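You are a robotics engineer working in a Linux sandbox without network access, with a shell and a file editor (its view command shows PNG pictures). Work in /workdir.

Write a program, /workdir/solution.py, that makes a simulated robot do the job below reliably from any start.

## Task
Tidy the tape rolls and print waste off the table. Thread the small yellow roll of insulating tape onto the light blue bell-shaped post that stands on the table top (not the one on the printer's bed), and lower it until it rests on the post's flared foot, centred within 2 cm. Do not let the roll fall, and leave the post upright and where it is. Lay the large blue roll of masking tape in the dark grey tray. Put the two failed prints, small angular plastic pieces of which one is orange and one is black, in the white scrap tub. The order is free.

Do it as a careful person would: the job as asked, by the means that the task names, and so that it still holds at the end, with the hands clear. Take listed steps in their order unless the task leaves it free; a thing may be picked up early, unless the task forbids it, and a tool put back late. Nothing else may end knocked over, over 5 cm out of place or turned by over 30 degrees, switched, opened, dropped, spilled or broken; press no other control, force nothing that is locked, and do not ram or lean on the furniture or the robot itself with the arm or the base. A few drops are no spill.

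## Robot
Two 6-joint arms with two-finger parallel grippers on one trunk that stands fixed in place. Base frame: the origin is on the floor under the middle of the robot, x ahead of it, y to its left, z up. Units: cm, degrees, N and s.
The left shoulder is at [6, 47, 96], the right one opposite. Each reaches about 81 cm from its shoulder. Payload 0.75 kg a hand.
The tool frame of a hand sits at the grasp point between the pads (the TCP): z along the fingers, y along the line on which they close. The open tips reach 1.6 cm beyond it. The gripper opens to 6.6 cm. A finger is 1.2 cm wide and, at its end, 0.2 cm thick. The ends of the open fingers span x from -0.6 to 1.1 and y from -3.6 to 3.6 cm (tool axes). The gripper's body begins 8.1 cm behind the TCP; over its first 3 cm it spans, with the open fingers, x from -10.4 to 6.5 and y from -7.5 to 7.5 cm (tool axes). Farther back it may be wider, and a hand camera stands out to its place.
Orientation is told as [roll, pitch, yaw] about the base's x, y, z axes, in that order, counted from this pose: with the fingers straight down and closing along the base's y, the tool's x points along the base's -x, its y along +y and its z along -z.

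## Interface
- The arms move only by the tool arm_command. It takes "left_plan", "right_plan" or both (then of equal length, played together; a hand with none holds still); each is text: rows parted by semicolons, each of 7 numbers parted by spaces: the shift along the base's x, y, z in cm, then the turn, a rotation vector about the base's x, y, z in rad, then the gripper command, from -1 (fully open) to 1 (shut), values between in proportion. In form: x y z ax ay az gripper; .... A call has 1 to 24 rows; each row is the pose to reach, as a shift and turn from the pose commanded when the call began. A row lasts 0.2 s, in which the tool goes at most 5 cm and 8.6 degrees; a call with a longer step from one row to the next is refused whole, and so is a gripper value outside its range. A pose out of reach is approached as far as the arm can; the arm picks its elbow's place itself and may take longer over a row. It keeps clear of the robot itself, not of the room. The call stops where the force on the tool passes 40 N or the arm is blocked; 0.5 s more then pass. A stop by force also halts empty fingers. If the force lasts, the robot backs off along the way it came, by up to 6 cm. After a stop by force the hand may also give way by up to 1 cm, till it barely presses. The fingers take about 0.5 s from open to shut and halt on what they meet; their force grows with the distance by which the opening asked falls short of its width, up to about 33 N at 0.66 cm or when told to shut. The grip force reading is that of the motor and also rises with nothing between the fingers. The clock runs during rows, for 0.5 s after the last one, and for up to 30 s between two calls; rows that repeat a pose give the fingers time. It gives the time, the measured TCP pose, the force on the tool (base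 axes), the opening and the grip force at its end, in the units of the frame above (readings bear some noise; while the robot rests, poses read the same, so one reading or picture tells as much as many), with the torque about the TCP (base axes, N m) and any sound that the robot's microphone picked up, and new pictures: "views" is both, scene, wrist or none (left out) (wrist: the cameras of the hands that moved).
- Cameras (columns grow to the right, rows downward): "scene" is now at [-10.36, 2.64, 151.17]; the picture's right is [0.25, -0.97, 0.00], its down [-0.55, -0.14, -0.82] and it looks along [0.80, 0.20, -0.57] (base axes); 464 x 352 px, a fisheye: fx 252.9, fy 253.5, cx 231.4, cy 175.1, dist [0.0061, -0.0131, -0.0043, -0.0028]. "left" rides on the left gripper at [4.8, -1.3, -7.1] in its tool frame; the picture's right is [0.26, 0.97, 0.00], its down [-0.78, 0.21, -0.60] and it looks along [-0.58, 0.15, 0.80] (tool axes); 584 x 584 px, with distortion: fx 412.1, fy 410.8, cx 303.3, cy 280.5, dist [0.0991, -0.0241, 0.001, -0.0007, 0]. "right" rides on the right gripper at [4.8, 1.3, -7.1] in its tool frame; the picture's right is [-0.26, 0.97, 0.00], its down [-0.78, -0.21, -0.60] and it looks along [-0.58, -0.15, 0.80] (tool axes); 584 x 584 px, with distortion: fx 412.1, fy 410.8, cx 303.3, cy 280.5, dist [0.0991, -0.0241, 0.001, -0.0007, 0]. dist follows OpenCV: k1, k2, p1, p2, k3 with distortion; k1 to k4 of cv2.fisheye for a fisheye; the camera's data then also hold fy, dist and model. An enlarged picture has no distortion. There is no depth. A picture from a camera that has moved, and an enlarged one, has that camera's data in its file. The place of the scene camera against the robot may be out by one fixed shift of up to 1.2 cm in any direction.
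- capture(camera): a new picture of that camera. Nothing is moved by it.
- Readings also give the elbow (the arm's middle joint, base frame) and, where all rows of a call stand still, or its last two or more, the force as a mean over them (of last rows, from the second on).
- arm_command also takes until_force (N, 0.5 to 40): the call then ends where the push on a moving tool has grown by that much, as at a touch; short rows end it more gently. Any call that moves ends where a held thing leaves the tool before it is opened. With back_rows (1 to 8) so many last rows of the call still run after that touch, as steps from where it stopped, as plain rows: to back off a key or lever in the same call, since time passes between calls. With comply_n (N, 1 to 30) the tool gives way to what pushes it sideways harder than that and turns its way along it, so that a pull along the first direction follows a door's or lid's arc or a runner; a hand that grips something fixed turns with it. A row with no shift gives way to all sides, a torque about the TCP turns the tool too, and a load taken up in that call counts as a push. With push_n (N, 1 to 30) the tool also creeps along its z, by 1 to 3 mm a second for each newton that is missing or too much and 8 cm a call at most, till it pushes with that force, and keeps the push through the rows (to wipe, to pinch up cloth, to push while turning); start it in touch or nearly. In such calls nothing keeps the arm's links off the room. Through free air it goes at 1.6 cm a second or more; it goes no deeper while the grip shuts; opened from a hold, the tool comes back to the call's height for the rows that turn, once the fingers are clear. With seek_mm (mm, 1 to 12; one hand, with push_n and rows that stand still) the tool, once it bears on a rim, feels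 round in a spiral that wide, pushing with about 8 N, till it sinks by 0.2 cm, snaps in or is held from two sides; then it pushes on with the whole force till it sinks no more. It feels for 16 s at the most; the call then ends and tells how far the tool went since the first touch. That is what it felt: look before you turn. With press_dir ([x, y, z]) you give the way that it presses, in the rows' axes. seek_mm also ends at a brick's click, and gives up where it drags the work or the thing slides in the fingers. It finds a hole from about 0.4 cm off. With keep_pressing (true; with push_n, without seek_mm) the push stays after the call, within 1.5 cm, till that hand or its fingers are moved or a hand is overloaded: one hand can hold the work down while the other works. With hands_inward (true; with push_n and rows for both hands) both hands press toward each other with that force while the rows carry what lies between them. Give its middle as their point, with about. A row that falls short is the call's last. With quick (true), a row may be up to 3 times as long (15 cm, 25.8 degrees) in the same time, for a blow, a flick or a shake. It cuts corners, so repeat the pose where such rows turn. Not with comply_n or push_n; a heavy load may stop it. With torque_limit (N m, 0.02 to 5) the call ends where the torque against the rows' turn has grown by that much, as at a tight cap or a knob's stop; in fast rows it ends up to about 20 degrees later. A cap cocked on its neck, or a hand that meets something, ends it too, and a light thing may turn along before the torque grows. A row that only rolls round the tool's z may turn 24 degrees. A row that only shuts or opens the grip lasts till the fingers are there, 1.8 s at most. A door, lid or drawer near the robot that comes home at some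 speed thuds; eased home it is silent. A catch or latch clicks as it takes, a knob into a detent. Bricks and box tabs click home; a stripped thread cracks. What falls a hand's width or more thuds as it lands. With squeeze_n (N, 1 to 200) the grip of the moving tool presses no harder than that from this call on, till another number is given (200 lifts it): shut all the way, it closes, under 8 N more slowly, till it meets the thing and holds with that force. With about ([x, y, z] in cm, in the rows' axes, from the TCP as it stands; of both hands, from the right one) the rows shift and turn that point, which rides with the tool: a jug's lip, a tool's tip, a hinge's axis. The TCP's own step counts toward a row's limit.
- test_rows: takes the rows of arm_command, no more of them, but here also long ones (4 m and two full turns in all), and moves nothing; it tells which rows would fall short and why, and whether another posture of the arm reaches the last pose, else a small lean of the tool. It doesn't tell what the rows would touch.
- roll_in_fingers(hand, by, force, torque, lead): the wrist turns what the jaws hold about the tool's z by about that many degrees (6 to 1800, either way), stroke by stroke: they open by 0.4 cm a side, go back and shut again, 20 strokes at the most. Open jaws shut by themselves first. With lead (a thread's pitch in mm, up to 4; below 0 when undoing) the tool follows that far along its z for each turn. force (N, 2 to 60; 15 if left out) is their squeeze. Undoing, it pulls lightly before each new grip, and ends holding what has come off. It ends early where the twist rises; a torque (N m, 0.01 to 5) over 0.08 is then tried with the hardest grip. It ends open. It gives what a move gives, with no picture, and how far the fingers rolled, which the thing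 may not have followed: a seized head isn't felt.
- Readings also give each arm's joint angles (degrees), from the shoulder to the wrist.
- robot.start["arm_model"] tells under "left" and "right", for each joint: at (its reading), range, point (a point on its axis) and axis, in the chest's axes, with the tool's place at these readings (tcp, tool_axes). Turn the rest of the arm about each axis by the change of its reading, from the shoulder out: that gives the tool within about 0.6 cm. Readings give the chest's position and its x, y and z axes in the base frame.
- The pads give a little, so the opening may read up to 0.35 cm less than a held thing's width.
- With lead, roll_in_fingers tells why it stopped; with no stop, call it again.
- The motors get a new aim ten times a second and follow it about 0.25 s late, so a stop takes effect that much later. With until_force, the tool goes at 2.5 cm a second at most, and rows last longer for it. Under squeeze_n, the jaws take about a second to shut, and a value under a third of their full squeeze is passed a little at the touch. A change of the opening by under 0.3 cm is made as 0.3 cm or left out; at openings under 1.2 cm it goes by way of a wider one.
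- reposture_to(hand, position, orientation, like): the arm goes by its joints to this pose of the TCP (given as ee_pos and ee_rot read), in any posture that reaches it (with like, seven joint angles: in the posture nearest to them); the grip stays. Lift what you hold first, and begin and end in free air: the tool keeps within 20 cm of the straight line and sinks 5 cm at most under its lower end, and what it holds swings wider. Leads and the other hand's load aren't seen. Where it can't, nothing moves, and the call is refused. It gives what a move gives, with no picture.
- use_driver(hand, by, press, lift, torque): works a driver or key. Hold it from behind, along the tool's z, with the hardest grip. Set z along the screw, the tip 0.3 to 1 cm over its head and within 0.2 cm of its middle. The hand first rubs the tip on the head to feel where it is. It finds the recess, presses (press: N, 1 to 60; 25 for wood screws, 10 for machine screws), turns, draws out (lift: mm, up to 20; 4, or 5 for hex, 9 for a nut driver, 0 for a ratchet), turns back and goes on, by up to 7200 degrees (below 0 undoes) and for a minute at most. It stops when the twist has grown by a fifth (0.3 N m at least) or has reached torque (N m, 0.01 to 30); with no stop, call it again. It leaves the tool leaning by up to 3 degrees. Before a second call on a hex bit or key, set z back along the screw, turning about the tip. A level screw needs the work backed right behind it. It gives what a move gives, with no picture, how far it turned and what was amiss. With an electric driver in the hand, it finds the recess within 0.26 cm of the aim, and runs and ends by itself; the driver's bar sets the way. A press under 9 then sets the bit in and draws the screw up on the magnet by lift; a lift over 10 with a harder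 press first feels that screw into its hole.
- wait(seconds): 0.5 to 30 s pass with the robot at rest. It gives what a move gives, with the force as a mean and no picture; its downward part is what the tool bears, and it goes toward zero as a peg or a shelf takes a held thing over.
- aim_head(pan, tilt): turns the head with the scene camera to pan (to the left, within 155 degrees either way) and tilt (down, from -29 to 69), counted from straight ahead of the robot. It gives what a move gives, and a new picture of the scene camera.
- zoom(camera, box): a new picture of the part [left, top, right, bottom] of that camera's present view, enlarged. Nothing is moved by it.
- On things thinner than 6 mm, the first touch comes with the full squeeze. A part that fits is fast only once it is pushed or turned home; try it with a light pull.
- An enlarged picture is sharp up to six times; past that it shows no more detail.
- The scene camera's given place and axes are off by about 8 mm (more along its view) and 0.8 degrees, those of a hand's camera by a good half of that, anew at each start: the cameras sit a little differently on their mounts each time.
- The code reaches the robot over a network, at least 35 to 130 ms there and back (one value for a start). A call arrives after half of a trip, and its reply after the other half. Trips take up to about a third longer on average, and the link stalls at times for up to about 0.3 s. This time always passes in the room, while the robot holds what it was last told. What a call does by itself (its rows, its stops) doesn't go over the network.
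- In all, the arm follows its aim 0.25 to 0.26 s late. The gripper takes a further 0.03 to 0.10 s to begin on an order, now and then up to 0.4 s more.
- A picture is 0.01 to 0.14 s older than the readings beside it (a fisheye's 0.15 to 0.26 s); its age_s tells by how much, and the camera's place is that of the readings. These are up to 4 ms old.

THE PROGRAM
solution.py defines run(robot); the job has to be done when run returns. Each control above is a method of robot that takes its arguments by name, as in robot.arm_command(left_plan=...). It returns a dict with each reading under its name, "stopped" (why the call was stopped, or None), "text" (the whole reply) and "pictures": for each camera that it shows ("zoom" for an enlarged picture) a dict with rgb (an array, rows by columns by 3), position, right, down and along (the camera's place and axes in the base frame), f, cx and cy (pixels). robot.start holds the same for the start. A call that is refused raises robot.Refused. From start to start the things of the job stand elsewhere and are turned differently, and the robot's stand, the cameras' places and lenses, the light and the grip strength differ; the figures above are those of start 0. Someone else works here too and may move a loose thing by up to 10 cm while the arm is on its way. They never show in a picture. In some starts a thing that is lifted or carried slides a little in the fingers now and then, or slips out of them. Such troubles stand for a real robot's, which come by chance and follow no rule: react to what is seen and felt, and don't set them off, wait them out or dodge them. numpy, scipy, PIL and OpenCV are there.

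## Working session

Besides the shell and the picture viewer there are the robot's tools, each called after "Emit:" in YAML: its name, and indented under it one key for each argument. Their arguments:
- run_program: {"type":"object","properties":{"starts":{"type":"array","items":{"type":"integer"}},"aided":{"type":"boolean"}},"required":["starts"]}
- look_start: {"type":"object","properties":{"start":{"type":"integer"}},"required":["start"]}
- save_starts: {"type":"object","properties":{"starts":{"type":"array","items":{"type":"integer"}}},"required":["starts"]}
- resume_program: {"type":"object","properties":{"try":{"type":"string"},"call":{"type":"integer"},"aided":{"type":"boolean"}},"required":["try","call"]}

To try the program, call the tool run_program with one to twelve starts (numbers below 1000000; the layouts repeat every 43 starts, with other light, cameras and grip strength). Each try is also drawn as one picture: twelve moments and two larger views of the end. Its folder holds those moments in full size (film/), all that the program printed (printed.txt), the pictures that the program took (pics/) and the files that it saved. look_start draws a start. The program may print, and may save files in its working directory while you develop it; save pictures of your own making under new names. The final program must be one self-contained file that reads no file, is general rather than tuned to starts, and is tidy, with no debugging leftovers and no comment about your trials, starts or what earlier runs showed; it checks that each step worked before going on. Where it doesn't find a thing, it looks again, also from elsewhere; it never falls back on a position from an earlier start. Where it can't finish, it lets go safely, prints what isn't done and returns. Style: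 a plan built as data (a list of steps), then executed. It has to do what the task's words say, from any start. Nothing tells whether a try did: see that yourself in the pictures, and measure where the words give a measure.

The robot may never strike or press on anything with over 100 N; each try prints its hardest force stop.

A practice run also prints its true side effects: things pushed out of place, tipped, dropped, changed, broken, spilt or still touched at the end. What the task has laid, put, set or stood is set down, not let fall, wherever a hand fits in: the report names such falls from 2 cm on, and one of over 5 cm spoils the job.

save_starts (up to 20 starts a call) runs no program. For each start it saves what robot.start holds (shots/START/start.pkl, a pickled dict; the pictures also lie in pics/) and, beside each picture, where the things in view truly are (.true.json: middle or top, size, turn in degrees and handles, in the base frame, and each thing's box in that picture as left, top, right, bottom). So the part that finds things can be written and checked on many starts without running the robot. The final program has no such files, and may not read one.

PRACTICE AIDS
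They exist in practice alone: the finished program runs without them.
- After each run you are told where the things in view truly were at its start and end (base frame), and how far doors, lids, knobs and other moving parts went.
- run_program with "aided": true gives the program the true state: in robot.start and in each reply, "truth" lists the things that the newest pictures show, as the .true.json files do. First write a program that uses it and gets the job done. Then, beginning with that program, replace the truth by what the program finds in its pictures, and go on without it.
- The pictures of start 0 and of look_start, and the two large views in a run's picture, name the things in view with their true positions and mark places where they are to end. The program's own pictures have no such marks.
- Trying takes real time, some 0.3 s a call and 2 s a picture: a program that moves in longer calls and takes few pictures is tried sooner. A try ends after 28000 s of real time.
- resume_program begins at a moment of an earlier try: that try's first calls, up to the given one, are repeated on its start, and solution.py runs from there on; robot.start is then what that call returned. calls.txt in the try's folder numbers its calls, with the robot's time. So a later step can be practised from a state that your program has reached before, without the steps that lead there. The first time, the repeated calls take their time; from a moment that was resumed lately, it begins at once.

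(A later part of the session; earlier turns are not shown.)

```bash
cd /workdir; cat src/60_world.py src/70_room.py
```

```text
# ------------------------------------------------------------------------------- what is known of the room

Kind = namedtuple('Kind', 'shape pattern symmetry')
Body = namedtuple('Body', 'carrier nominal block')
KINDS = {
    'post': Kind(POST, Pattern(POST, 'light blue', 0.03), 0),
    'masking tape': Kind(LARGE_ROLL, Pattern(LARGE_ROLL, 'blue', 0.03), 0),
    'insulating tape': Kind(SMALL_ROLL, Pattern(SMALL_ROLL, 'yellow', 0.025), 0),
    'orange print': Kind(PRINT, Pattern(PRINT, 'orange', 0.07), 360),
    'tub': Kind(TUB, Pattern(Shape(revolved((6.99, 4.5), (7, 4.5))), 'pale rim', 0.04, nearest=11.5), 0),
    'tray': Kind(TRAY, Pattern(TRAY, 'blue-grey', 0.08), 180),
    'black print': Kind(PRINT, Pattern(PRINT, 'black', 0.07), 360),
}
VESSELS = 'tray', 'tub'
SLIDE, NUDGE = np.array([0.25, 0.25, 0.25, 3, 3, 3]), np.array([0.6, 0.6, 0.15, 1.5, 1.5, 6])
TUMBLES = turn('y', -90), turn('x', 90), turn('x', -102), turn('y', 150)
RING_HEIGHT = 4.9
CONVINCING = 1.85


def lying(shape, attitude):
    """The pose in which the shape lies on a floor in this attitude, with its middle above the origin."""
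    x, y, _ = transform(attitude, shape.middle[None])[0]
    return shift(-x, -y, -transform(attitude, shape.corners)[:, 2].min()) @ attitude


def around(place):
    return place[:2] + grid((-9, 10), (-9, 10), 9).reshape(-1, 2)


class World:
    """The calibration and the poses of the things, kept up to date from pictures."""

    def __init__(self, arms):
        self.arms, self.estimator, self.things = arms, Estimator(), {}
        self.missing, self.fallen, self.binned = set(KINDS), set(), set()
        add = self.estimator.add_block
        self.exact, self.table = add(0, 0, 0, 0, 0, 0), add(0, 0, 0.5, 0, 0, 0)
        self.carriers = {'head': (self.exact, self.exact), 'table': (self.exact, self.table)}
        self.mounts = {'head': add(0.7, 0.7, 0.9, 0.7, 0.7, 0.7)}
        for side in arms:
            self.carriers[side] = add(1.2, 0.8, 0.8, 3.5, 3.0, 3.5), add(0.35, 0.35, 0.35, 0.2, 0.2, 0.2)
            self.mounts[side] = add(0.5, 0.35, 0.6, 0.5, 0.5, 0.5)

    def chain(self, body):
        blocks, arm = self.carriers[body.carrier] + (body.block,), self.arms.get(body.carrier)
        if arm is None:
            return Chain(False, np.zeros(3), np.zeros(6), body.nominal, blocks)
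        return Chain(True, arm.shoulder, arm.joints, body.nominal, blocks)

    def pose(self, name):
        return self.estimator.pose(self.chain(self.things[name]))

    def middle(self, name):
        return transform(self.pose(name), KINDS[name].shape.middle[None])[0]

    def table_height(self):
        return TABLE_HEIGHT + self.estimator.values[self.table, 2]

    def frames(self, side, joints):
        """The true poses of the elbow, the wrist and the tool when the joints read so."""
        offsets, error = self.estimator.values[list(self.carriers[side])]
        elbow, wrist, tool = arm_frames(self.arms[side].shoulder, joints + offsets)
        return elbow, wrist, tool @ nudge(np.eye(4), error)

    def tool(self, side):
        return self.frames(side, self.arms[side].joints)[2]

    def joints_for(self, side, tool):
        offsets, error = self.estimator.values[list(self.carriers[side])]
        return solve_joints(self.arms[side].shoulder, tool @ inverse(nudge(np.eye(4), error))) - offsets

    def camera(self, carrier, picture):
        nominal = camera_pose(picture)
        if carrier in self.arms:
            nominal = inverse(self.arms[carrier].reading) @ nominal
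        return Body(carrier, nominal, self.mounts[carrier])

    def put(self, name, carrier, pose, spreads):
        """Starts afresh with a thing: it now rides on `carrier`, at about `pose`."""
        base = self.estimator.pose(self.chain(Body(carrier, np.eye(4), self.exact)))
        self.things[name] = Body(carrier, inverse(base) @ pose, self.estimator.add_block(*spreads))

    def release(self, name):
        """A thing that was set down settles upright, as low as its lowest corner."""
        pose = self.pose(name)
        foot = shift(*place_of(pose)[:2], transform(pose, KINDS[name].shape.corners)[:, 2].min())
        self.put(name, 'table', foot @ turn('z', heading_of(pose[:3, 0])), SLIDE)

    def bin(self, name):
        """Takes a print for being in the tub. It counts as missing until a survey has not found it elsewhere."""
        del self.things[name]
        self.missing.add(name)
        self.binned.add(name)

    def drop(self, name):
        """Guesses where a thing that has left the fingers has landed: below them, or down the post."""
        x, y, _ = self.middle(name)
        threaded = length(place_of(self.pose('post'))[:2] - (x, y)) < 0.6
        self.put(name, 'table', shift(x, y, self.table_height() + threaded * RING_HEIGHT), 2 * NUDGE)
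        self.fallen.add(name)
        self.missing.add(name)

    def holds(self, vessel, name):
        """Whether the thing's middle is within the walls of the tray or the tub, or above its opening."""
        if vessel not in self.things or name not in self.things:
            return False
        middle = transform(inverse(self.pose(vessel)), self.middle(name)[None])
        return loft_distance(KINDS[vessel].shape.cavity, middle)[0] < 0

    def cover(self, view, camera, but):
        """For each pixel, the distance to the nearest known body there other than `but`."""
        bodies = [(KINDS[name].shape, self.pose(name), 0.25, name in VESSELS and self.holds(name, but))
                  for name in self.things if name != but]
        for side, arm in self.arms.items():
            elbow, wrist, tool = self.frames(side, arm.joints)
            if side != camera.carrier:
                bodies += [(finger_shape(arm.width), tool, 0.4), (palm_shape(side), tool, 0.8), (WRIST, tool, 1.0),
                           (LIMB, wrist, 1.5), (LIMB, elbow, 3.0)]
            elif but != 'fingers':
                bodies.append((finger_shape(arm.width), tool, 0.15))
        to_camera = inverse(self.estimator.pose(self.chain(camera)))
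        cover = np.where(view.filled > 0, np.inf, 0)
        for shape, pose, *manner in bodies:
            hidden = view.silhouette(shape, to_camera @ pose, *manner)
            cover[hidden] = np.minimum(cover[hidden], length(transform(to_camera @ pose, shape.corners)).min())
        return cover

    @staticmethod
    def clear(cover, pattern, pose):
        return (cover > length(transform(pose, pattern.shape.middle[None])[0])).astype(np.uint8)

    def confirm(self, view, camera, name):
        """Refines a thing's pose. Tells whether it is where it should be, or None if too little of it shows."""
        if name == 'fingers':
            body = Body(camera.carrier, np.eye(4), self.exact)
            pattern = Pattern(finger_shape(self.arms[camera.carrier].width, tips_only=True), 'matt black', 0.03)
        else:
            body, pattern = self.things[name], KINDS[name].pattern
        expected, covariance = self.estimator.expect(self.chain(camera), self.chain(body))
        if length(transform(expected, pattern.shape.middle[None])[0]) < pattern.nearest:
            return None
        clear = self.clear(self.cover(view, camera, name), pattern, expected)
        pixels = view.project(outline(view, pattern.shape, expected, 160)[0])
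        usable = view.sample(clear, pixels) > 0
        if not is_in_sight(pixels, usable):
            return None
        start = align(view, clear, pattern, expected, covariance)
        fit = fit_outline(view, clear, pattern, start, expected, covariance)
        if fit is None or fit.surprise > 30 or fit.support < (0.75 if name == 'fingers' or fit.exposure < 0.3 else 0.55):
            return False if usable.mean() > 0.4 else None
        self.estimator.add_sighting(self.chain(camera), self.chain(body), fit)
        self.missing -= {name} if fit.exposure > 0.4 else set()
        return True

    def search(self, view, camera, name, spots):
        """Looks for a thing that lies on the table near one of these spots; tells whether it was found."""
        shape, pattern, symmetry = KINDS[name]
        cover, to_base = self.cover(view, camera, name), self.estimator.pose(self.chain(camera))
        to_camera, level = inverse(to_base), np.zeros((6, 6))
        level[:3, :3] = to_camera[:3, :2] @ to_camera[:3, :2].T
        alike = cv2.dilate(view.likeness(pattern.look), np.ones((7, 7), np.uint8))
        fallen, patch = name in self.fallen, grid((-6, 6.1), (-6, 6.1), 0.75).reshape(-1, 2)
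        lies = [turn('z', yaw) @ lying(shape, attitude) for yaw in range(0, symmetry or 1, 15)
                for attitude in (np.eye(4),) + (TUMBLES if fallen and shape is PRINT else ())]
        guesses = []
        for x, y in spots:
            spot = to_camera @ shift(x, y, self.table_height())
            clear = self.clear(cover, pattern, spot)
            pixels = view.project(transform(spot, np.c_[patch, np.full(len(patch), pattern.shape.middle[2])]))
            if (view.sample(alike, pixels) * view.sample(clear, pixels)).max() > 0.5:
                guesses += [slide(view, clear, pattern, spot @ lie, 4 * level) for lie in lies]
        rise, lean = (0.4, 6) if fallen else (0.03, 0.3)
        block, found = self.estimator.add_block(5, 5, rise, lean, lean, 20 if symmetry else 0), []
        for _, pose in sorted(guesses, key=lambda guess: -guess[0])[:3 + len(lies) // 5]:
            clear = self.clear(cover, pattern, pose)
            score, pose = slide(view, clear, pattern, pose, 0.2 * level)
            body = Body('table', shift(z=TABLE_HEIGHT - self.table_height()) @ to_base @ pose, block)
            fit = fit_outline(view, clear, pattern, pose, *self.estimator.expect(self.chain(camera), self.chain(body)))
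            if fit is not None and fit.surprise < 30:
                beside = clear & view.silhouette(shape, fit.pose, 1.5) & ~view.silhouette(shape, fit.pose, 0.4)
                spill = np.sum(view.likeness(pattern.look) * beside) / max(beside.sum(), 1)
                found.append((score + fit.support + 0.5 * fit.exposure - 4 * spill, body, fit))
        merit, body, fit = max(found, key=lambda entry: entry[0], default=(0, None, None))
        if merit > CONVINCING:
            self.things[name] = body
            self.estimator.add_sighting(self.chain(camera), self.chain(body), fit)
            self.missing.discard(name)
        return merit > CONVINCING

    def follow(self, view, camera, name, slacks):
        """Measures anew, with ever more slack, a thing that may have slid in the fingers or been nudged."""
        body, pose = self.things[name], self.pose(name)
        for spreads in slacks:
            self.put(name, body.carrier, pose, spreads)
            seen = self.confirm(view, camera, name)
            if seen:
                return True
            self.things[name] = body
        return seen

    def update(self, view, camera):
        """Refines all that is in view. Tells for each thing whether it was seen, or None if it could not be."""
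        self.estimator.time += 1
        if camera.carrier in self.arms and self.arms[camera.carrier].width > OPEN - 0.1:
            self.confirm(view, camera, 'fingers')
        seen = dict.fromkeys(KINDS)
        for name, body in sorted(self.things.items(), key=lambda entry: entry[1].carrier == 'table'):
            if body.carrier == camera.carrier:
                seen[name] = self.follow(view, camera, name, (SLIDE, 3 * SLIDE, 7 * SLIDE))
            else:
                seen[name] = self.confirm(view, camera, name)
        for name in [name for name in seen if seen[name] is False and self.things[name].carrier == 'table']:
            seen[name] = bool(self.follow(view, camera, name, [NUDGE])
                              or self.search(view, camera, name, around(self.middle(name))))
        return seen

    def shows_in_tub(self, view, camera, name):
        """Whether a patch of a print's colour shows within the tub's rim."""
        tub = inverse(self.estimator.pose(self.chain(camera))) @ self.pose('tub')
        distance = length(transform(tub, TUB_MOUTH.corners)).min()
        inside = view.silhouette(TUB_MOUTH, tub, 0) & (self.cover(view, camera, 'tub') > distance)
        look = KINDS[name].pattern.look
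        alike = view.likeness(look) * (view.colours[..., 2] > 1.03 * view.colours[..., 0] if look == 'black' else 1)
        return alike[inside].sum() * (length(place_of(tub)) / view.focal) ** 2 > 3

# --------------------------------------------------------------------------------------------- clearance

class Room:
    """Measures how near points come to the table, the things of the job and the clutter."""

    def __init__(self, world):
        self.world = world
        self.origin, self.field, self.bare = np.zeros(3), np.full((1, 1, 1), np.inf), np.zeros((1, 1))

    def map_clutter(self, view, camera):
        """Takes whatever is neither table top nor known for low clutter, but for the printer and the spray bottle.

        The printer is mostly dark from its foot up. The bottle has a label low down and an amber collar high up.
        """
        world = self.world
        hue, saturation, value = cv2.split(view.hsv)
        edges = np.hypot(*np.gradient(value)) > 0.035
        busy, dark = (cv2.morphologyEx(np.uint8(mask), cv2.MORPH_CLOSE, np.ones((9, 9)))
                      for mask in ((saturation > 0.2) | (value < 0.55) | edges, value < 0.35))
        amber = np.uint8((np.abs(hue - 36) < 6) & (saturation > 0.7) & (value > 0.6))
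        unknown = cv2.erode(np.uint8(np.isinf(world.cover(view, camera, None))), np.ones((15, 15)))
        cells = grid((10, 90), (-70, 75), 1.0)
        self.origin, heights = np.r_[cells[0, 0], world.table_height()], np.arange(40)
        points = np.stack(np.broadcast_arrays(cells[..., :1], cells[..., 1:], self.origin[2] + heights), -1)
        pixels = view.project(transform(inverse(world.estimator.pose(world.chain(camera))), points))
        bare = ndimage.binary_opening(view.sample((1 - busy) * view.filled, pixels[:, :, 0]), np.ones((5, 5)))
        self.bare, on_table = ndimage.distance_transform_edt(bare), np.maximum.accumulate(bare, 0)[..., None]
        busy, dark, amber = (view.sample(mask * unknown, pixels) * on_table > 0 for mask in (busy, dark, amber))
        low = np.minimum.accumulate(busy, 2) & (heights <= 3)
        printer = ndimage.binary_opening(busy[..., :10].all(2) & (dark[..., :10].mean(2) > 0.35), np.ones((3, 3)))
        bottle = ndimage.binary_dilation(busy[..., :4].all(2) & amber[..., 17:19].any(2), iterations=4)
        solid = low | (printer[..., None] & (heights <= 35)) | (bottle[..., None] & (heights <= 23))
        self.field = ndimage.distance_transform_edt(~solid) - ndimage.distance_transform_edt(solid)

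    def bare_around(self, x, y):
        """How far round these places the table top was seen to be empty."""
        return ndimage.map_coordinates(self.bare, [x - self.origin[0], y - self.origin[1]], order=1)

    def distances(self, points, ignore, into, far):
        """For each obstacle, its least distance from each set of points. Beyond `far` it is not worked out.

        The vessel `into` leaves room only within its walls and above its rim; the other one counts as solid.
        """
        cells = np.moveaxis((points - self.origin + 0.5).astype(int), -1, 0)
        found = {'table': points[..., 2].min(-1) - self.world.table_height(),
                 'clutter': self.field.take(np.ravel_multi_index(cells, self.field.shape, 'clip')).min(-1) - 0.5}
        squares = np.einsum('...i,...i', points, points)
        for name, body in self.world.things.items():
            if name in ignore or body.carrier != 'table':
                continue
            shape, pose = KINDS[name].shape, self.world.pose(name)
            centre = transform(pose, shape.middle[None])[0]
            near = squares - points @ (2 * centre) < (shape.size / 2 + far) ** 2 - centre @ centre
            if name == into and name in VESSELS:
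                local = transform(inverse(pose), points)
                found[name] = np.maximum(local[..., 2] - shape.high[2], -loft_distance(shape.cavity, local)).min(-1)
            elif near.any():
                distance = np.full(near.shape, np.inf)
                distance[near] = shape.distance(transform(inverse(pose), points[near]), name in VESSELS)
                found[name] = distance.min(-1)
        return found

    def crowding(self, points, radius=0.0, close=(), ignore=(), into=None, wanted=2.5):
        """A cost for too little room round sets of balls. Obstacles in `close` only have to stay untouched."""
        cost = 0
        for name, distance in self.distances(points, ignore, into, wanted + radius).items():
            if name not in ignore:
                room, least = np.add(radius, (0.5, 0.05) if name in close else (wanted, 0.5))
                cost = cost + 2 * ramp(distance, room, least) ** 2 + 30 * np.maximum(least - distance, 0)
        return cost
```

```bash
cd /workdir; cat src/80_planner.py
```

```text
# -------------------------------------------------------------------------------------- grips and seats
# A grip gives the tool's way to a thing, a seat the tool's way to put it down; both depend on a few numbers
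# within `bounds`, which the planner chooses. Headings count from the line between the shoulder and the place.

Grasp = namedtuple('Grasp', 'way width opening cost')
Placing = namedtuple('Placing', 'way cost')


def withdrawn(tool, back, up):
    """The tool moved up, and back along the level direction in which it leans."""
    heading = np.radians(heading_of(tool[..., :3, 1]) - 90)
    return shift(-back * np.cos(heading), -back * np.sin(heading), up) @ tool


def gripping(point, heading, tilt, depth=1.0):
    """The tool pose that has this point between its pads, `depth` cm beyond the TCP."""
    return shift(*np.moveaxis(point, -1, 0)) @ pointing(heading, tilt) @ shift(-0.25, 0, -depth)


class AcrossRoll:
    """Round the outside, which leaves the hole free. The fingers slide up to the roll from behind."""
    bounds = [(-80, 80), (15, 48)]

    @staticmethod
    def grasp(pose, bearing, heading, tilt):
        tool = gripping(place_of(pose) + (0, 0, 1.15), bearing + heading, tilt)
        way = [withdrawn(tool, 2.5, 4), withdrawn(tool, 2.2, 0.1), tool]
        return Grasp(way, 6.2, OPEN, ((tilt - 28) / 20) ** 2)


class ByWall:
    """One finger inside the roll and one outside."""
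    bounds = [(-130, 130), (0, 48), (-1, 1)]

    @staticmethod
    def grasp(pose, bearing, heading, tilt, flank):
        tool = gripping(place_of(pose) + (0, 0, 1.6), bearing + heading, tilt, 0.7)
        tool = tool @ shift(y=np.copysign(4.6, flank))
        return Grasp([withdrawn(tool, 0, 4), tool], 1.9, 3.6, (tilt / 35) ** 2)


class OnPrint:
    """On the faces of the upright wall, across the base plate or on its faces: whichever are nearest upright."""
    bounds = [(0, 3.99), (-10, 45), (-1.5, 1.5)]
    points = np.array([(-1.35, 0.3, 2.1), (0, 0, 0.25), (0.9, 0, 0.25)])
    plays, widths = np.array([(0, 0, 0), (1, 0, 0), (0.4, 0, 0)]), np.array([1.0, 3.0, 0.5])

    @classmethod
    def grasp(cls, pose, bearing, choice, tilt, along):
        axis = np.sort(np.argsort(np.abs(pose[2, :3]))[:2])[choice.astype(int) % 2]
        line, point = pose[:3, axis].T, transform(pose, cls.points[axis] + along[:, None] * cls.plays[axis])
        point[:, 2] = np.maximum(point[:, 2], transform(pose, PRINT.corners)[:, 2].min() + 0.9)
        tool = gripping(point, heading_of(line) + 90 + 180 * (choice // 2), tilt)
        cost = (tilt / 45) ** 2 + 30 * line[:, 2] ** 2
        return Grasp([withdrawn(tool, 0.5, 4), tool], cls.widths[axis], cls.widths[axis] + 1.8, cost)


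def standing(in_hand, place, heading):
    """The tool pose that stands a held thing upright at `place`."""
    tool = inverse(in_hand)
    return shift(*np.moveaxis(place, -1, 0)) @ turn('z', heading + 90 - heading_of(tool[..., :3, 1])) @ tool


class OverPost:
    goal, bears_on, tolerance = 'post', 'post', (0.27, 0.27, 0.7)
    bounds = [(-80, 80)]

    @staticmethod
    def placing(goal, bearing, in_hand, heading):
        tool = standing(in_hand, place_of(goal), bearing + heading)
        return Placing([shift(z=height) @ tool for height in (17.0, 14.5, 12.5, 8.5, RING_HEIGHT - 0.1)], 0)

    @staticmethod
    def holds(world, name):
        x, y, z = place_of(inverse(world.pose('post')) @ world.pose(name))
        return np.hypot(x, y) < 1 and abs(z - RING_HEIGHT) < 1.2


class InTray:
    """Near the end of its reach, the arm may bring the roll in with the far edge a little raised."""
    goal, bears_on, tolerance = 'tray', 'tray', (0.35, 0.35, 0.6)
    bounds = [(-130, 130), (-3.3, 3.3), (0, 9)]

    @staticmethod
    def placing(goal, bearing, in_hand, heading, along, pitch):
        place = place_of(goal @ shift(along, 0, 0.3))
        hinge = shift(*place.T) @ turn('z', bearing) @ shift(LARGE_ROLL.low[0], 0, LARGE_ROLL.middle[2])
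        tool = inverse(hinge) @ standing(in_hand, place, bearing + heading)
        way = [shift(z=height) @ hinge @ turn('y', -pitch - 0.8 * height) @ tool for height in (6.0, 3.2, 1.4, 0.0)]
        return Placing(way, (along / 4) ** 2 + (pitch / 6) ** 2)

    @staticmethod
    def holds(world, name):
        corners = transform(inverse(world.pose('tray')) @ world.pose(name), KINDS[name].shape.corners)
        return world.holds('tray', name) and corners[:, 2].max() < TRAY.high[2] + 1.2


class InTub:
    """The print's centre of mass as low as the hand fits, but its corners above `floor`, for what lies there."""
    goal, bears_on, tolerance = 'tub', None, (0.6, 0.6, 2.0)
    bounds = [(-2.5, 2.5), (-2.5, 2.5), (1, 7), (-70, 70), (0, 60), (-60, 60), (0, 0.8)]

    def __init__(self, floor):
        self.floor = floor

    def placing(self, goal, bearing, in_hand, x, y, z, heading, tilt, roll, lean):
        centre = transform(in_hand, np.array([[-0.6, 0.1, 0.65]]))[..., 0, :]
        tool = (shift(*place_of(goal)) @ shift(x, y, z) @ pointing(bearing + heading, tilt) @ turn('z', roll)
                @ shift(*np.moveaxis(-centre, -1, 0)))
        lowest = transform(tool @ in_hand, PRINT.corners)[..., 2].min(-1) - place_of(goal)[2]
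        rise = 9 - np.minimum(lowest, 7)
        way = [withdrawn(tool, lean * rise * part, rise * part) for part in (1, 0.65, 0.3, 0)]
        return Placing(way, 0.4 * (z - 1) ** 2 + 10 * np.maximum(self.floor - lowest, 0))

    @staticmethod
    def holds(world, name):
        return name in world.binned


class OnTable:
    """On a bare spot, about `reach` from `place`."""
    goal, bears_on, tolerance = None, 'table', (1.0, 1.0, 0.8)
    bounds = [(28, 56), (-40, 40), (-130, 130)]

    def __init__(self, room, place, reach):
        self.room, self.place, self.reach = room, place, reach

    def placing(self, goal, bearing, in_hand, x, y, heading):
        spot = place_of(goal @ shift(x, y))
        tool = standing(in_hand, spot, bearing + heading)
        cost = 10 * ramp(self.room.bare_around(x, y), 9, 0) + ((length(spot - self.place) - self.reach) / 8) ** 2
        return Placing([shift(z=4) @ tool, tool], cost)


# ---------------------------------------------------------------------------------------------- planning

Choice = namedtuple('Choice', 'cost numbers')
Transfer = namedtuple('Transfer', 'cost side seat numbers outcome')


def minimise(cost, bounds):
    """The best numbers within the bounds, each as an array of one, and their cost."""
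    result = differential_evolution(lambda numbers: cost(*numbers), bounds, popsize=10, maxiter=8 * len(bounds),
                                    tol=0, seed=1, polish=False, vectorized=True, updating='deferred')
    return Choice(result.fun, result.x[:, None])


class Planner:
    """Chooses grasps, seats, views and routes for one arm."""

    def __init__(self, world, room, side):
        self.world, self.room, self.side = world, room, side
        self.arm = world.arms[side]
        self.palm, self.fingers = palm_shape(side).skin(2.0, 2.0), finger_shape(0.01).skin(6.0, 0.45)
        self.skins = {name: kind.shape.skin(1.0, 1.0) for name, kind in KINDS.items()}

    def bearing(self, pose):
        return heading_of(place_of(pose) - self.arm.shoulder)

    def effort(self, tools, opening, into=None, **manner):
        """The cost of reaching these tool poses, and of the room that the hand and the arm have there."""
        joints = self.world.joints_for(self.side, tools)
        margin = np.minimum(joints - JOINT_LOW, JOINT_HIGH - joints)
        strain = (2 * ramp(margin, np.array([5, 5, 10, 25, 6, 20]), 0) ** 2 + 5 * np.maximum(-margin, 0)).sum(-1)
        # With the elbow nearly straight, the joints' friction reads as a force that stops the arm.
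        strain += 12 * ramp(joints[..., 2], 40, 22) ** 2 + (joints[..., 3] / 100) ** 2 + (joints[..., 5] / 150) ** 2
        fingers = self.fingers + np.reshape(opening, (-1, 1, 1)) / 2 * np.sign(self.fingers) * (0, 1, 0)
        _, wrist, _ = self.world.frames(self.side, joints)
        limbs = np.concatenate([transform(tools, np.outer([-13, -16, -20], (0, 0, 1))),
                                transform(wrist, np.outer(np.arange(-30, 0, 3), (0, 0, 1)))], -2)
        hand = np.maximum(self.room.crowding(transform(tools, self.palm), **manner),
                          self.room.crowding(transform(tools, fingers), into=into, **manner))
        return strain + hand + self.room.crowding(limbs, 3.5, **manner)

    def grasp(self, name, grip, numbers):
        pose = self.world.pose(name)
        return grip.grasp(pose, self.bearing(pose), *numbers)

    def placing(self, seat, in_hand, numbers):
        if seat.goal is None:
            goal = shift(z=self.world.table_height())
            return seat.placing(goal, self.bearing(shift(40)), in_hand, *numbers)
        goal = self.world.pose(seat.goal)
        return seat.placing(goal, self.bearing(goal), in_hand, *numbers)

    def placing_cost(self, name, seat, in_hand, opening, numbers):
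        placing = self.placing(seat, in_hand, numbers)
        way, manner = np.array(placing.way), dict(close=(seat.goal, 'table'), into=seat.goal)
        load = self.room.crowding(transform(way @ in_hand, self.skins[name]), ignore=(name, seat.bears_on), **manner)
        return placing.cost + (self.effort(way, opening, ignore=(name,), **manner) + load).max(0)

    def choose_placing(self, name, seat, in_hand, opening):
        return minimise(lambda *numbers: self.placing_cost(name, seat, in_hand, opening, numbers), seat.bounds)

    def choose_grasp(self, name, grip, seat):
        """The grasp that serves best for both picking the thing up and putting it down, and where it then lies."""
        count = len(grip.bounds)
        vessel = 'tray' if self.world.holds('tray', name) else None

        def held(numbers):
            grasp = self.grasp(name, grip, numbers[:count])
            return grasp, inverse(grasp.way[-1]) @ self.world.pose(name)

        def cost(*numbers):
            grasp, in_hand = held(numbers)
            picking = self.effort(np.array(grasp.way), grasp.opening, vessel, close=(name, 'table', vessel))
            return (grasp.cost + picking.max(0)
                    + self.placing_cost(name, seat, in_hand, np.minimum(grasp.width + RELEASE, OPEN), numbers[count:]))

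        choice = minimise(cost, grip.bounds + seat.bounds)
        _, in_hand = held(choice.numbers)
        outcome = self.placing(seat, in_hand, choice.numbers[count:]).way[-1] @ in_hand
        return Transfer(choice.cost, self.side, seat, choice.numbers[:count], outcome[0])

    def choose_view(self, target, aside, ignore):
        """A tool pose from which the hand's camera sees `target` past the finger tips."""
        def tool(heading, tilt, distance):
            return (shift(*target) @ pointing(self.bearing(shift(*target)) + heading, tilt)
                    @ shift(0.36 * distance - 4.8, 0, 7.1 - distance))

        def cost(heading, tilt, distance):
            tools = tool(heading, tilt, distance)
            sight = target + np.linspace(0.2, 1, 9)[:, None] * (transform(tools, np.array([[4.8, 0, -7.1]])) - target)
            return (self.effort(tools, OPEN, wanted=9) * 3 + self.room.crowding(sight, ignore=ignore + ('table',))
                    + ((heading - aside) / 30) ** 2 + (tilt / 45) ** 2 + ((distance - 21) / 8) ** 2)

        return tool(*minimise(cost, [(-70, 70), (0, 55), (18, 40)]).numbers)[0]

    def route(self, goal, load=None):
        """Joint angles that lead to `goal`, with the arm raised on the way as far as the room demands."""
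        def legs(first, last, counts):
            corners = self.arm.joints, self.arm.joints - first * np.eye(6)[1], goal - last * np.eye(6)[1], goal
            counts = counts or [np.max(np.abs(b - a) / JOINT_PACE) for a, b in zip(corners, corners[1:])]
            return np.concatenate([np.linspace(a, b, int(np.ceil(count)) + 1)[1:]
                                   for a, b, count in zip(corners, corners[1:], counts)])

        raises = grid((0, 41), (0, 41), 5).reshape(-1, 2)
        tools = self.world.frames(self.side, np.array([legs(*pair, (3, 14, 3)) for pair in raises]))[2]
        costs = self.effort(tools, self.arm.width, wanted=4.5)
        if load:
            in_hand = inverse(self.world.tool(self.side)) @ self.world.pose(load)
            costs += self.room.crowding(transform(tools @ in_hand, self.skins[load]), wanted=4.5)
        return legs(*raises[np.argmin(costs[:, 3:-3].max(1) + costs.mean(1) + 0.015 * raises.sum(1))], None)
```

```bash
cd /workdir; cat src/90_hand.py src/95_job.py; cat dev_solution.py spy.py
```

```text
def best_transfer(planners, name, grip, seat):
    return min((planner.choose_grasp(name, grip, seat) for planner in planners), key=lambda transfer: transfer.cost)


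def next_transfer(planners, name, grip, seat, reluctance):
    """Straight to the seat, or first to a spot on the table if that costs less by `reluctance`."""
    best = best_transfer(planners, name, grip, seat)
    world, limit = planners[0].world, best.cost - reluctance
    body = world.things[name]
    for planner in planners if limit > 1 else ():
        reach = min(length(world.middle(seat.goal) - planner.arm.shoulder), 60)
        first = best_transfer(planners, name, grip, OnTable(planner.room, planner.arm.shoulder, reach))
        world.put(name, 'table', first.outcome, SLIDE)
        cost = first.cost + planner.choose_grasp(name, grip, seat).cost
        world.things[name] = body
        if cost < limit:
            best, limit = first, cost
    return best


# ------------------------------------------------------------------------------------------------ skills

FEASIBLE = 25.0
SURVEY_BOXES = [48, 112, 178, 242], [159, 108, 304, 253], [286, 112, 416, 242]


class Head:
    """Looks through enlarged parts of the scene camera's picture."""

    def __init__(self, robot, world):
        self.robot, self.world, self.whites = robot, world, []
        self.scene = robot.aim_head(pan=0, tilt=45)['pictures']['scene']

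    def view(self, boxes):
        pictures = [self.robot.zoom(camera='scene', box=box)['pictures']['zoom'] for box in boxes]
        return View.of(pictures, self.whites), self.world.camera('head', pictures[0])

    def look_at(self, name, half=55):
        scene = self.scene
        ray = transform(inverse(camera_pose(scene)), self.world.middle(name)[None])[0]
        pixel = ray[:2] / length(ray[:2]) * scene['f'] * np.arctan2(length(ray[:2]), ray[2]) + (scene['cx'], scene['cy'])
        pixel = np.clip(pixel, half, np.array(scene['rgb'].shape[1::-1]) - half - 1).astype(int)
        return self.world.update(*self.view([np.r_[pixel - half, pixel + half].tolist()]))[name]


class Hand:
    """Looks, picks and puts down with one arm."""

    def __init__(self, robot, world, room, head, side):
        self.robot, self.world, self.head, self.side = robot, world, head, side
        self.arm, self.planner = world.arms[side], Planner(world, room, side)
        self.load, self.load_width = None, 0.0
        self.way_back, self.whites = [], []

    def tool(self):
        return self.world.tool(self.side)

    def in_hand(self):
        return inverse(self.tool()) @ self.world.pose(self.load)

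    def view(self):
        picture = self.robot.capture(camera=self.side)['pictures'][self.side]
        return View.of([picture], self.whites), self.world.camera(self.side, picture)

    def has_lost_load(self):
        return self.load and self.arm.width < 0.5 * self.load_width

    def move(self, path):
        self.arm.follow(path)
        if self.has_lost_load():
            raise Trouble(f'the {self.load} has left the fingers')

    def travel(self, tool):
        self.move(self.planner.route(self.world.joints_for(self.side, tool), self.load))

    def slide(self, tool):
        self.move(self.world.joints_for(self.side, between(self.tool(), tool, 0.7, 3)))

    def is_parked(self):
        return np.abs(self.arm.joints - self.arm.home).max() < 5

    def park(self):
        if not self.is_parked():
            self.move(self.planner.route(self.arm.home, self.load))

    def inspect(self, name):
        """Looks at a thing from nearby, from other sides too if need be; tells whether it is there."""
        for aside in (0, 40, -40):
            self.travel(self.planner.choose_view(self.world.middle(name), aside, (name,)))
            view, camera = self.view()
            seen = self.world.update(view, camera)[name]
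            if seen and name in self.world.fallen and KINDS[name].shape is PRINT:
                seen = self.world.search(view, camera, name, [self.world.middle(name)[:2]])
            if seen:
                return True
        self.world.missing.add(name)
        return False

    def sees_in_tub(self, name):
        """Looks into the tub for a print: from where the hand is, then from above."""
        for aside in (None, 0, 40):
            if aside is not None:
                self.travel(self.planner.choose_view(self.world.middle('tub'), aside, ('tub',)))
            view, camera = self.view()
            if self.world.update(view, camera)['tub'] is not False and self.world.shows_in_tub(view, camera, name):
                return True
        return False

    def scout(self, name):
        """Sweeps the table from above with the hand's camera; tells whether the thing was found."""
        for heading in np.array([0, -30, -60]) * SIDES[self.side]:
            self.travel(shift(*self.arm.shoulder) @ turn('z', heading) @ shift(32, 0, 24) @ pointing(0, 0))
            view, camera = self.view()
            self.world.update(view, camera)
            if self.world.search(view, camera, name, EVERYWHERE):
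                return True
        return False

    def watch(self, name, way, planned, with_head=False):
        """Looks, makes sure that the way still ends near the `planned` pose, and tells whether `name` was seen."""
        seen = self.world.update(*self.view())
        there = seen.get(name)
        if name and (with_head or there is False):
            from_head = self.head.look_at(name)
            there = there if from_head is None else there or from_head
        if self.load and seen[self.load] is False:
            raise Trouble(f'the {self.load} has turned in the fingers')
        change = gap(way()[-1], planned)
        if there is False or length(change[:3]) > 2 or length(change[3:]) > 12:
            raise Trouble(f'the way to the {name or "table"} has changed')
        return there

    def approach(self, name, way, tolerance):
        """Goes along a way that is worked out anew after each picture; a stage that ends amiss is done again."""
        planned = way()[-1]
        for stage in range(1, len(way())):
            self.way_back, trim = way()[:stage], np.zeros(3)
            for leniency in (1.0, 1.1, 1.25, 1.5):
                self.slide(shift(*trim) @ way()[stage])
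                trim += np.clip(0.5 * (place_of(way()[stage]) - place_of(self.tool())), -0.2, 0.2)
                self.watch(name, way, planned)
                if length((place_of(way()[stage]) - place_of(self.tool())) / tolerance) < leniency:
                    break
                self.slide(way()[stage - 1])
            else:
                raise Trouble(f'the {self.side} hand does not get to the {name or "table"}')

    def withdraw(self):
        while self.way_back:
            self.slide(self.way_back[-1])
            self.way_back.pop()

    def pick(self, name, grip, seat):
        for sight in filter(None, (seat.goal, name)):
            if not self.inspect(sight):
                raise Trouble(f'the {sight} is not where it was')
        choice = self.planner.choose_grasp(name, grip, seat)
        if choice.cost > FEASIBLE:
            raise Trouble(f'the {self.side} hand has no room for the {name}')

        def way():
            return [tool[0] for tool in self.planner.grasp(name, grip, choice.numbers).way]

        grasp = self.planner.grasp(name, grip, choice.numbers)
        width, opening = np.max(grasp.width), np.max(grasp.opening)
        self.travel(way()[0])
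        if not self.watch(name, way, way()[-1]):
            raise Trouble(f'the {name} is out of sight')
        self.arm.grip(opening)
        self.approach(name, way, 0.35)
        self.arm.grip(0)
        if not max(width - 0.6, 0.4 * width) < self.arm.width < width + 0.9:
            self.arm.grip(opening)
            raise Trouble(f'the fingers missed the {name}')
        self.world.put(name, self.side, self.world.pose(name), SLIDE)
        self.load, self.load_width = name, self.arm.width
        self.way_back = [shift(z=4) @ self.tool()]
        self.withdraw()
        self.world.update(*self.view())

    def put_down(self, seat):
        name, opening = self.load, min(self.arm.width + RELEASE, OPEN)
        choice = self.planner.choose_placing(name, seat, self.in_hand(), opening)
        if choice.cost > FEASIBLE:
            raise Trouble(f'the {self.side} hand has no room to put the {name} down')

        def way():
            return [tool[0] for tool in self.planner.placing(seat, self.in_hand(), choice.numbers).way]

        self.travel(way()[0])
        self.watch(seat.goal, way, way()[-1], with_head=True)
        self.approach(seat.goal, way, seat.tolerance)
        self.world.release(name)
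        self.load = None
        self.arm.grip(opening)
        self.withdraw()
        self.arm.grip(OPEN)

    def recover(self):
        """Backs out of wherever the hand is, and notes a lost load."""
        for _ in range(3):
            if self.has_lost_load():
                self.world.drop(self.load)
                self.load = None
            with suppress(Trouble):
                self.withdraw()
                if not self.load:
                    self.arm.grip(OPEN)
                return
        self.way_back = []


# ----------------------------------------------------------------------------------------------- the job

Step = namedtuple('Step', 'thing grip seat')
PLAN = [
    Step('orange print', OnPrint, InTub(floor=1.9)),
    Step('black print', OnPrint, InTub(floor=3.2)),
    Step('masking tape', ByWall, InTray),
    Step('insulating tape', AcrossRoll, OverPost),
]
ATTEMPTS = 6


class Job:
    def __init__(self, robot):
        self.world = World({side: Arm(robot, side) for side in SIDES})
        for arm in self.world.arms.values():
            arm.reset(arm.home)
        self.room, self.head = Room(self.world), Head(robot, self.world)
        self.hands = [Hand(robot, self.world, self.room, self.head, side) for side in SIDES]
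        self.relayed, self.last_trouble = set(), None

    def holder(self):
        return next((hand for hand in self.hands if hand.load), None)

    def nearest_hand(self, name):
        return min(self.hands, key=lambda hand: length(hand.arm.shoulder - self.world.middle(name)))

    def park(self):
        for hand in self.hands:
            if not hand.load:
                hand.park()

    def survey(self):
        """Goes over the whole table with the head, the free hands out of the way."""
        self.park()
        world, (view, camera) = self.world, self.head.view(SURVEY_BOXES)
        for name, seen in world.update(view, camera).items():
            if seen is False and world.things[name].carrier == 'table':
                world.missing.add(name)
            if name in world.missing and world.search(view, camera, name, EVERYWHERE):
                world.binned.discard(name)
        world.missing -= world.binned
        if not self.holder():
            self.room.map_clutter(view, camera)

    def find(self, name):
        """Looks with the hands for a thing that the head does not find: where it was, all over, then in the tub."""
        world = self.world
        if name in world.things and self.nearest_hand(name).inspect(name):
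            return
        for hand in self.hands:
            self.park()
            if hand.scout(name):
                return
        if name in world.things and KINDS[name].shape is PRINT and 'tub' not in world.missing:
            self.park()
            if self.nearest_hand('tub').sees_in_tub(name) or world.holds('tub', name):
                return world.bin(name)
        raise Trouble(f'the {name} is nowhere to be seen')

    def is_done(self, step):
        names = {step.thing, step.seat.goal}
        return not self.holder() and not names & self.world.missing and step.seat.holds(self.world, step.thing)

    def choose_hand(self, step):
        """The hand that takes the thing up next, and where it puts it down."""
        reluctance = FEASIBLE if step.thing in self.relayed else 3
        transfer = next_transfer([hand.planner for hand in self.hands], *step, reluctance)
        if transfer.cost > FEASIBLE:
            self.world.missing.add(step.thing)
            raise Trouble(f'neither hand has room for the {step.thing}')
        if transfer.seat is not step.seat:
            self.relayed.add(step.thing)
        return next(hand for hand in self.hands if hand.side == transfer.side), transfer.seat

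    def advance(self, step):
        """Takes a step as far as it goes in one run, from the state that the last survey showed."""
        world, hand, (name, grip, seat) = self.world, self.holder(), step
        if hand is None:
            for sought in world.missing & {name, seat.goal, 'post'} - world.binned:
                self.find(sought)
                self.park()
            if seat.goal == 'tub' and world.holds('tub', name):
                world.bin(name)
            if name in world.binned or self.is_done(step):
                return
            hand, seat = self.choose_hand(step)
            hand.pick(name, grip, seat)
        hand.put_down(seat)
        if seat.goal == 'tub':
            world.drop(name)
            if hand.sees_in_tub(name) or world.holds('tub', name):
                world.bin(name)
        elif seat.goal and not hand.inspect(name):
            world.drop(name)

    def unload(self):
        """Sets whatever is held down on the table."""
        for _ in range(3):
            hand = self.holder()
            if hand:
                self.safely(hand.put_down, OnTable(self.room, place_of(hand.tool()), 0))

    def safely(self, action, *arguments):
        """Runs an action and tells whether it went through; if not, the hands back out."""
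        try:
            action(*arguments)
            return True
        except Trouble as trouble:
            self.last_trouble = trouble
            for hand in self.hands:
                hand.recover()
            return False

    def carry_out(self, step):
        failures = 0
        for _ in range(ATTEMPTS):
            if self.is_done(step):
                break
            failures = 0 if self.safely(self.advance, step) or not self.holder() else failures + 1
            if failures > 1:
                self.unload()
            self.safely(self.survey)
        self.unload()


def run(robot):
    job, troubles = Job(robot), {}
    job.safely(job.survey)
    for step in PLAN * 2:
        job.carry_out(step)
        troubles[step] = job.last_trouble
    job.safely(job.park)
    for step in PLAN:
        if not job.is_done(step):
            print(f'not done: the {step.thing} to the {step.seat.goal} (last trouble: {troubles[step]})')
import sys; sys.path.insert(0,'/workdir')
import spy
from rec import Rec
def run(robot):
    spy.go(Rec(robot))
"""dev only: logs what the program does to log.txt, and draws each look"""
import sol,numpy as np,cv2,time,sys,os
from sol import *
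TN={'post':'light blue printed post','masking tape':'masking tape','insulating tape':'insulating tape','orange print':'failed print','black print':'failed print','tub':'scrap tub','tray':'finished parts tray'}
class S: f=None; rb=None; truth=[]; n=0; last=[]; out='.'; t0=time.time(); draw=True
def f2(a,d=2): return '['+' '.join(f'{x:.{d}f}' for x in np.ravel(a))+']'
def log(*a): print(f'{S.rb.n:3d}',*a,file=S.f,flush=True)
def err(W,name):
    T=W.pose(name); c=transform(T,np.array([[0,0.2,1.25] if 'print' in name else KINDS[name].shape.middle]))[0]
    ts=[t for t in S.rb.truth if t['name']==TN[name]]
    if not ts: return None
    t=min(ts,key=lambda t:length(np.array(t['centre'])-c))
    return c-t['centre']
def wrap(cls,name,after=None,before=None):
    f=getattr(cls,name)
    def g(self,*a,**k):
        if before: before(self,*a,**k)
        r=f(self,*a,**k)
        if after: after(self,r,*a,**k)
        return r
    setattr(cls,name,g)
_fit=sol.fit_outline
def fit_spy(view,clear,pattern,pose,expected,cov):
    f=_fit(view,clear,pattern,pose,expected,cov); S.last.append((clear,pattern,pose,expected,f)); return f
sol.fit_outline=fit_spy
def draw(im,view,shape,pose,col,clear):
    P,n=outline(view,shape,pose,160); uv=view.project(P)
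    for u,o in zip(uv,view.sample(clear,uv)):
        if abs(u).max()<5000: cv2.circle(im,tuple(np.int32(u*4).tolist()),4,col if o else (128,128,0),-1,shift=2)
def canvas(view):
    if not hasattr(view,'im'): view.im=np.clip(view.colours*180,0,255).astype(np.uint8); view.notes=[]
    return view.im
def save(view):
    if S.draw: os.makedirs(f'{S.out}/looks',exist_ok=True); cv2.imwrite(f'{S.out}/looks/{S.rb.n:03d}.jpg',canvas(view)[...,::-1])
def after_confirm(W,ok,view,cam,name):
    im=canvas(view)
    if S.last:
        c,p,st,ex,f=S.last[-1]; draw(im,view,p.shape,f.pose if f else st,(0,255,0) if ok else (255,0,0),c)
        view.notes.append(f"{name[:4]}{'+' if ok else ' NO'}"+(f"{f.support:.2f}/{f.surprise:.0f}" if f else ''))
def after_search(W,ok,view,cam,name,spots):
    im=canvas(view); sup=max([l[4].support for l in S.last if l[4]] or [0])
    if ok: draw(im,view,KINDS[name].pattern.shape,W.estimator.expect(W.chain(cam),W.chain(W.things[name]))[0],(0,255,255),np.ones_like(view.filled))
    log('   search',name,ok,f'{sup:.2f}',f2(place_of(W.pose(name)),1)+f' yaw {heading_of(W.pose(name)[:3,0]):.0f}' if ok else ''); save(view)
def after_update(W,seen,view,cam):
    canvas(view); save(view); o=''
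    held=[n for n,b in W.things.items() if b.carrier!='table']
    if held:
        n=held[0]; g={'masking tape':'tray','insulating tape':'post'}.get(n,'tub'); ih=inverse(W.tool(W.things[n].carrier))@W.pose(n)
        o=f' inhand {f2(place_of(ih))} up {f2(ih[:3,2])}'
        if g in W.things:
            e1,e2=err(W,n),err(W,g)
            if e1 is not None and e2 is not None: o+=' relerr '+f2(e1-e2)
    log('  look',cam.carrier[0],' '.join(view.notes)+o)
clear=lambda *a,**k:S.last.clear()
wrap(World,'confirm',after_confirm,clear); wrap(World,'search',after_search,clear); wrap(World,'update',after_update)
def moved(tag):
    def after(h,r,tool): e=gap(h.tool(),tool); log(' ',tag,h.side[0],f2(place_of(tool),1),'err',f2(e[:3]),f'{length(e[3:]):.1f}deg q',f2(h.arm.joints,0),f'w {h.arm.width:.2f}')
    return after
wrap(Hand,'travel',moved('travel')); wrap(Hand,'slide',moved('slide'))
wrap(Arm,'grip',lambda a,r,o,**k:log('  grip',f'{o:.1f} -> {a.width:.2f}'))
wrap(Planner,'choose_grasp',lambda p,r,name,*a:log('grasp',p.side,name,f'{r.cost:.1f}',f2(r.numbers,1)))
wrap(Planner,'choose_placing',lambda p,r,name,*a:log('placing',p.side,name,f'{r.cost:.1f}',f2(r.numbers,1)))
for n in ('inspect','recover','scout'): wrap(Hand,n,before=lambda h,*a,n=n:log(n,h.side,*a))
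_ti=Trouble.__init__
def ti(self,*a): _ti(self,*a); log('TROUBLE',*a)
Trouble.__init__=ti
def go(rb,out='.',fn=None):
    S.rb=rb; S.out=out; S.f=open(f'{out}/log.txt','w'); t0=time.time()
    try: (fn or sol.run)(rb)
    finally: log(f'end real {time.time()-t0:.0f}s cpu {time.process_time():.0f}s')
wrap(World,'shows_in_tub',lambda W,r,view,cam,name:(canvas(view),save(view),log('  in tub',name,r)))
for n in ('advance',): wrap(Job,n,before=lambda j,step,n=n:log(n,step.thing))
wrap(Job,'find',before=lambda j,name,*a:log('find',name))
```

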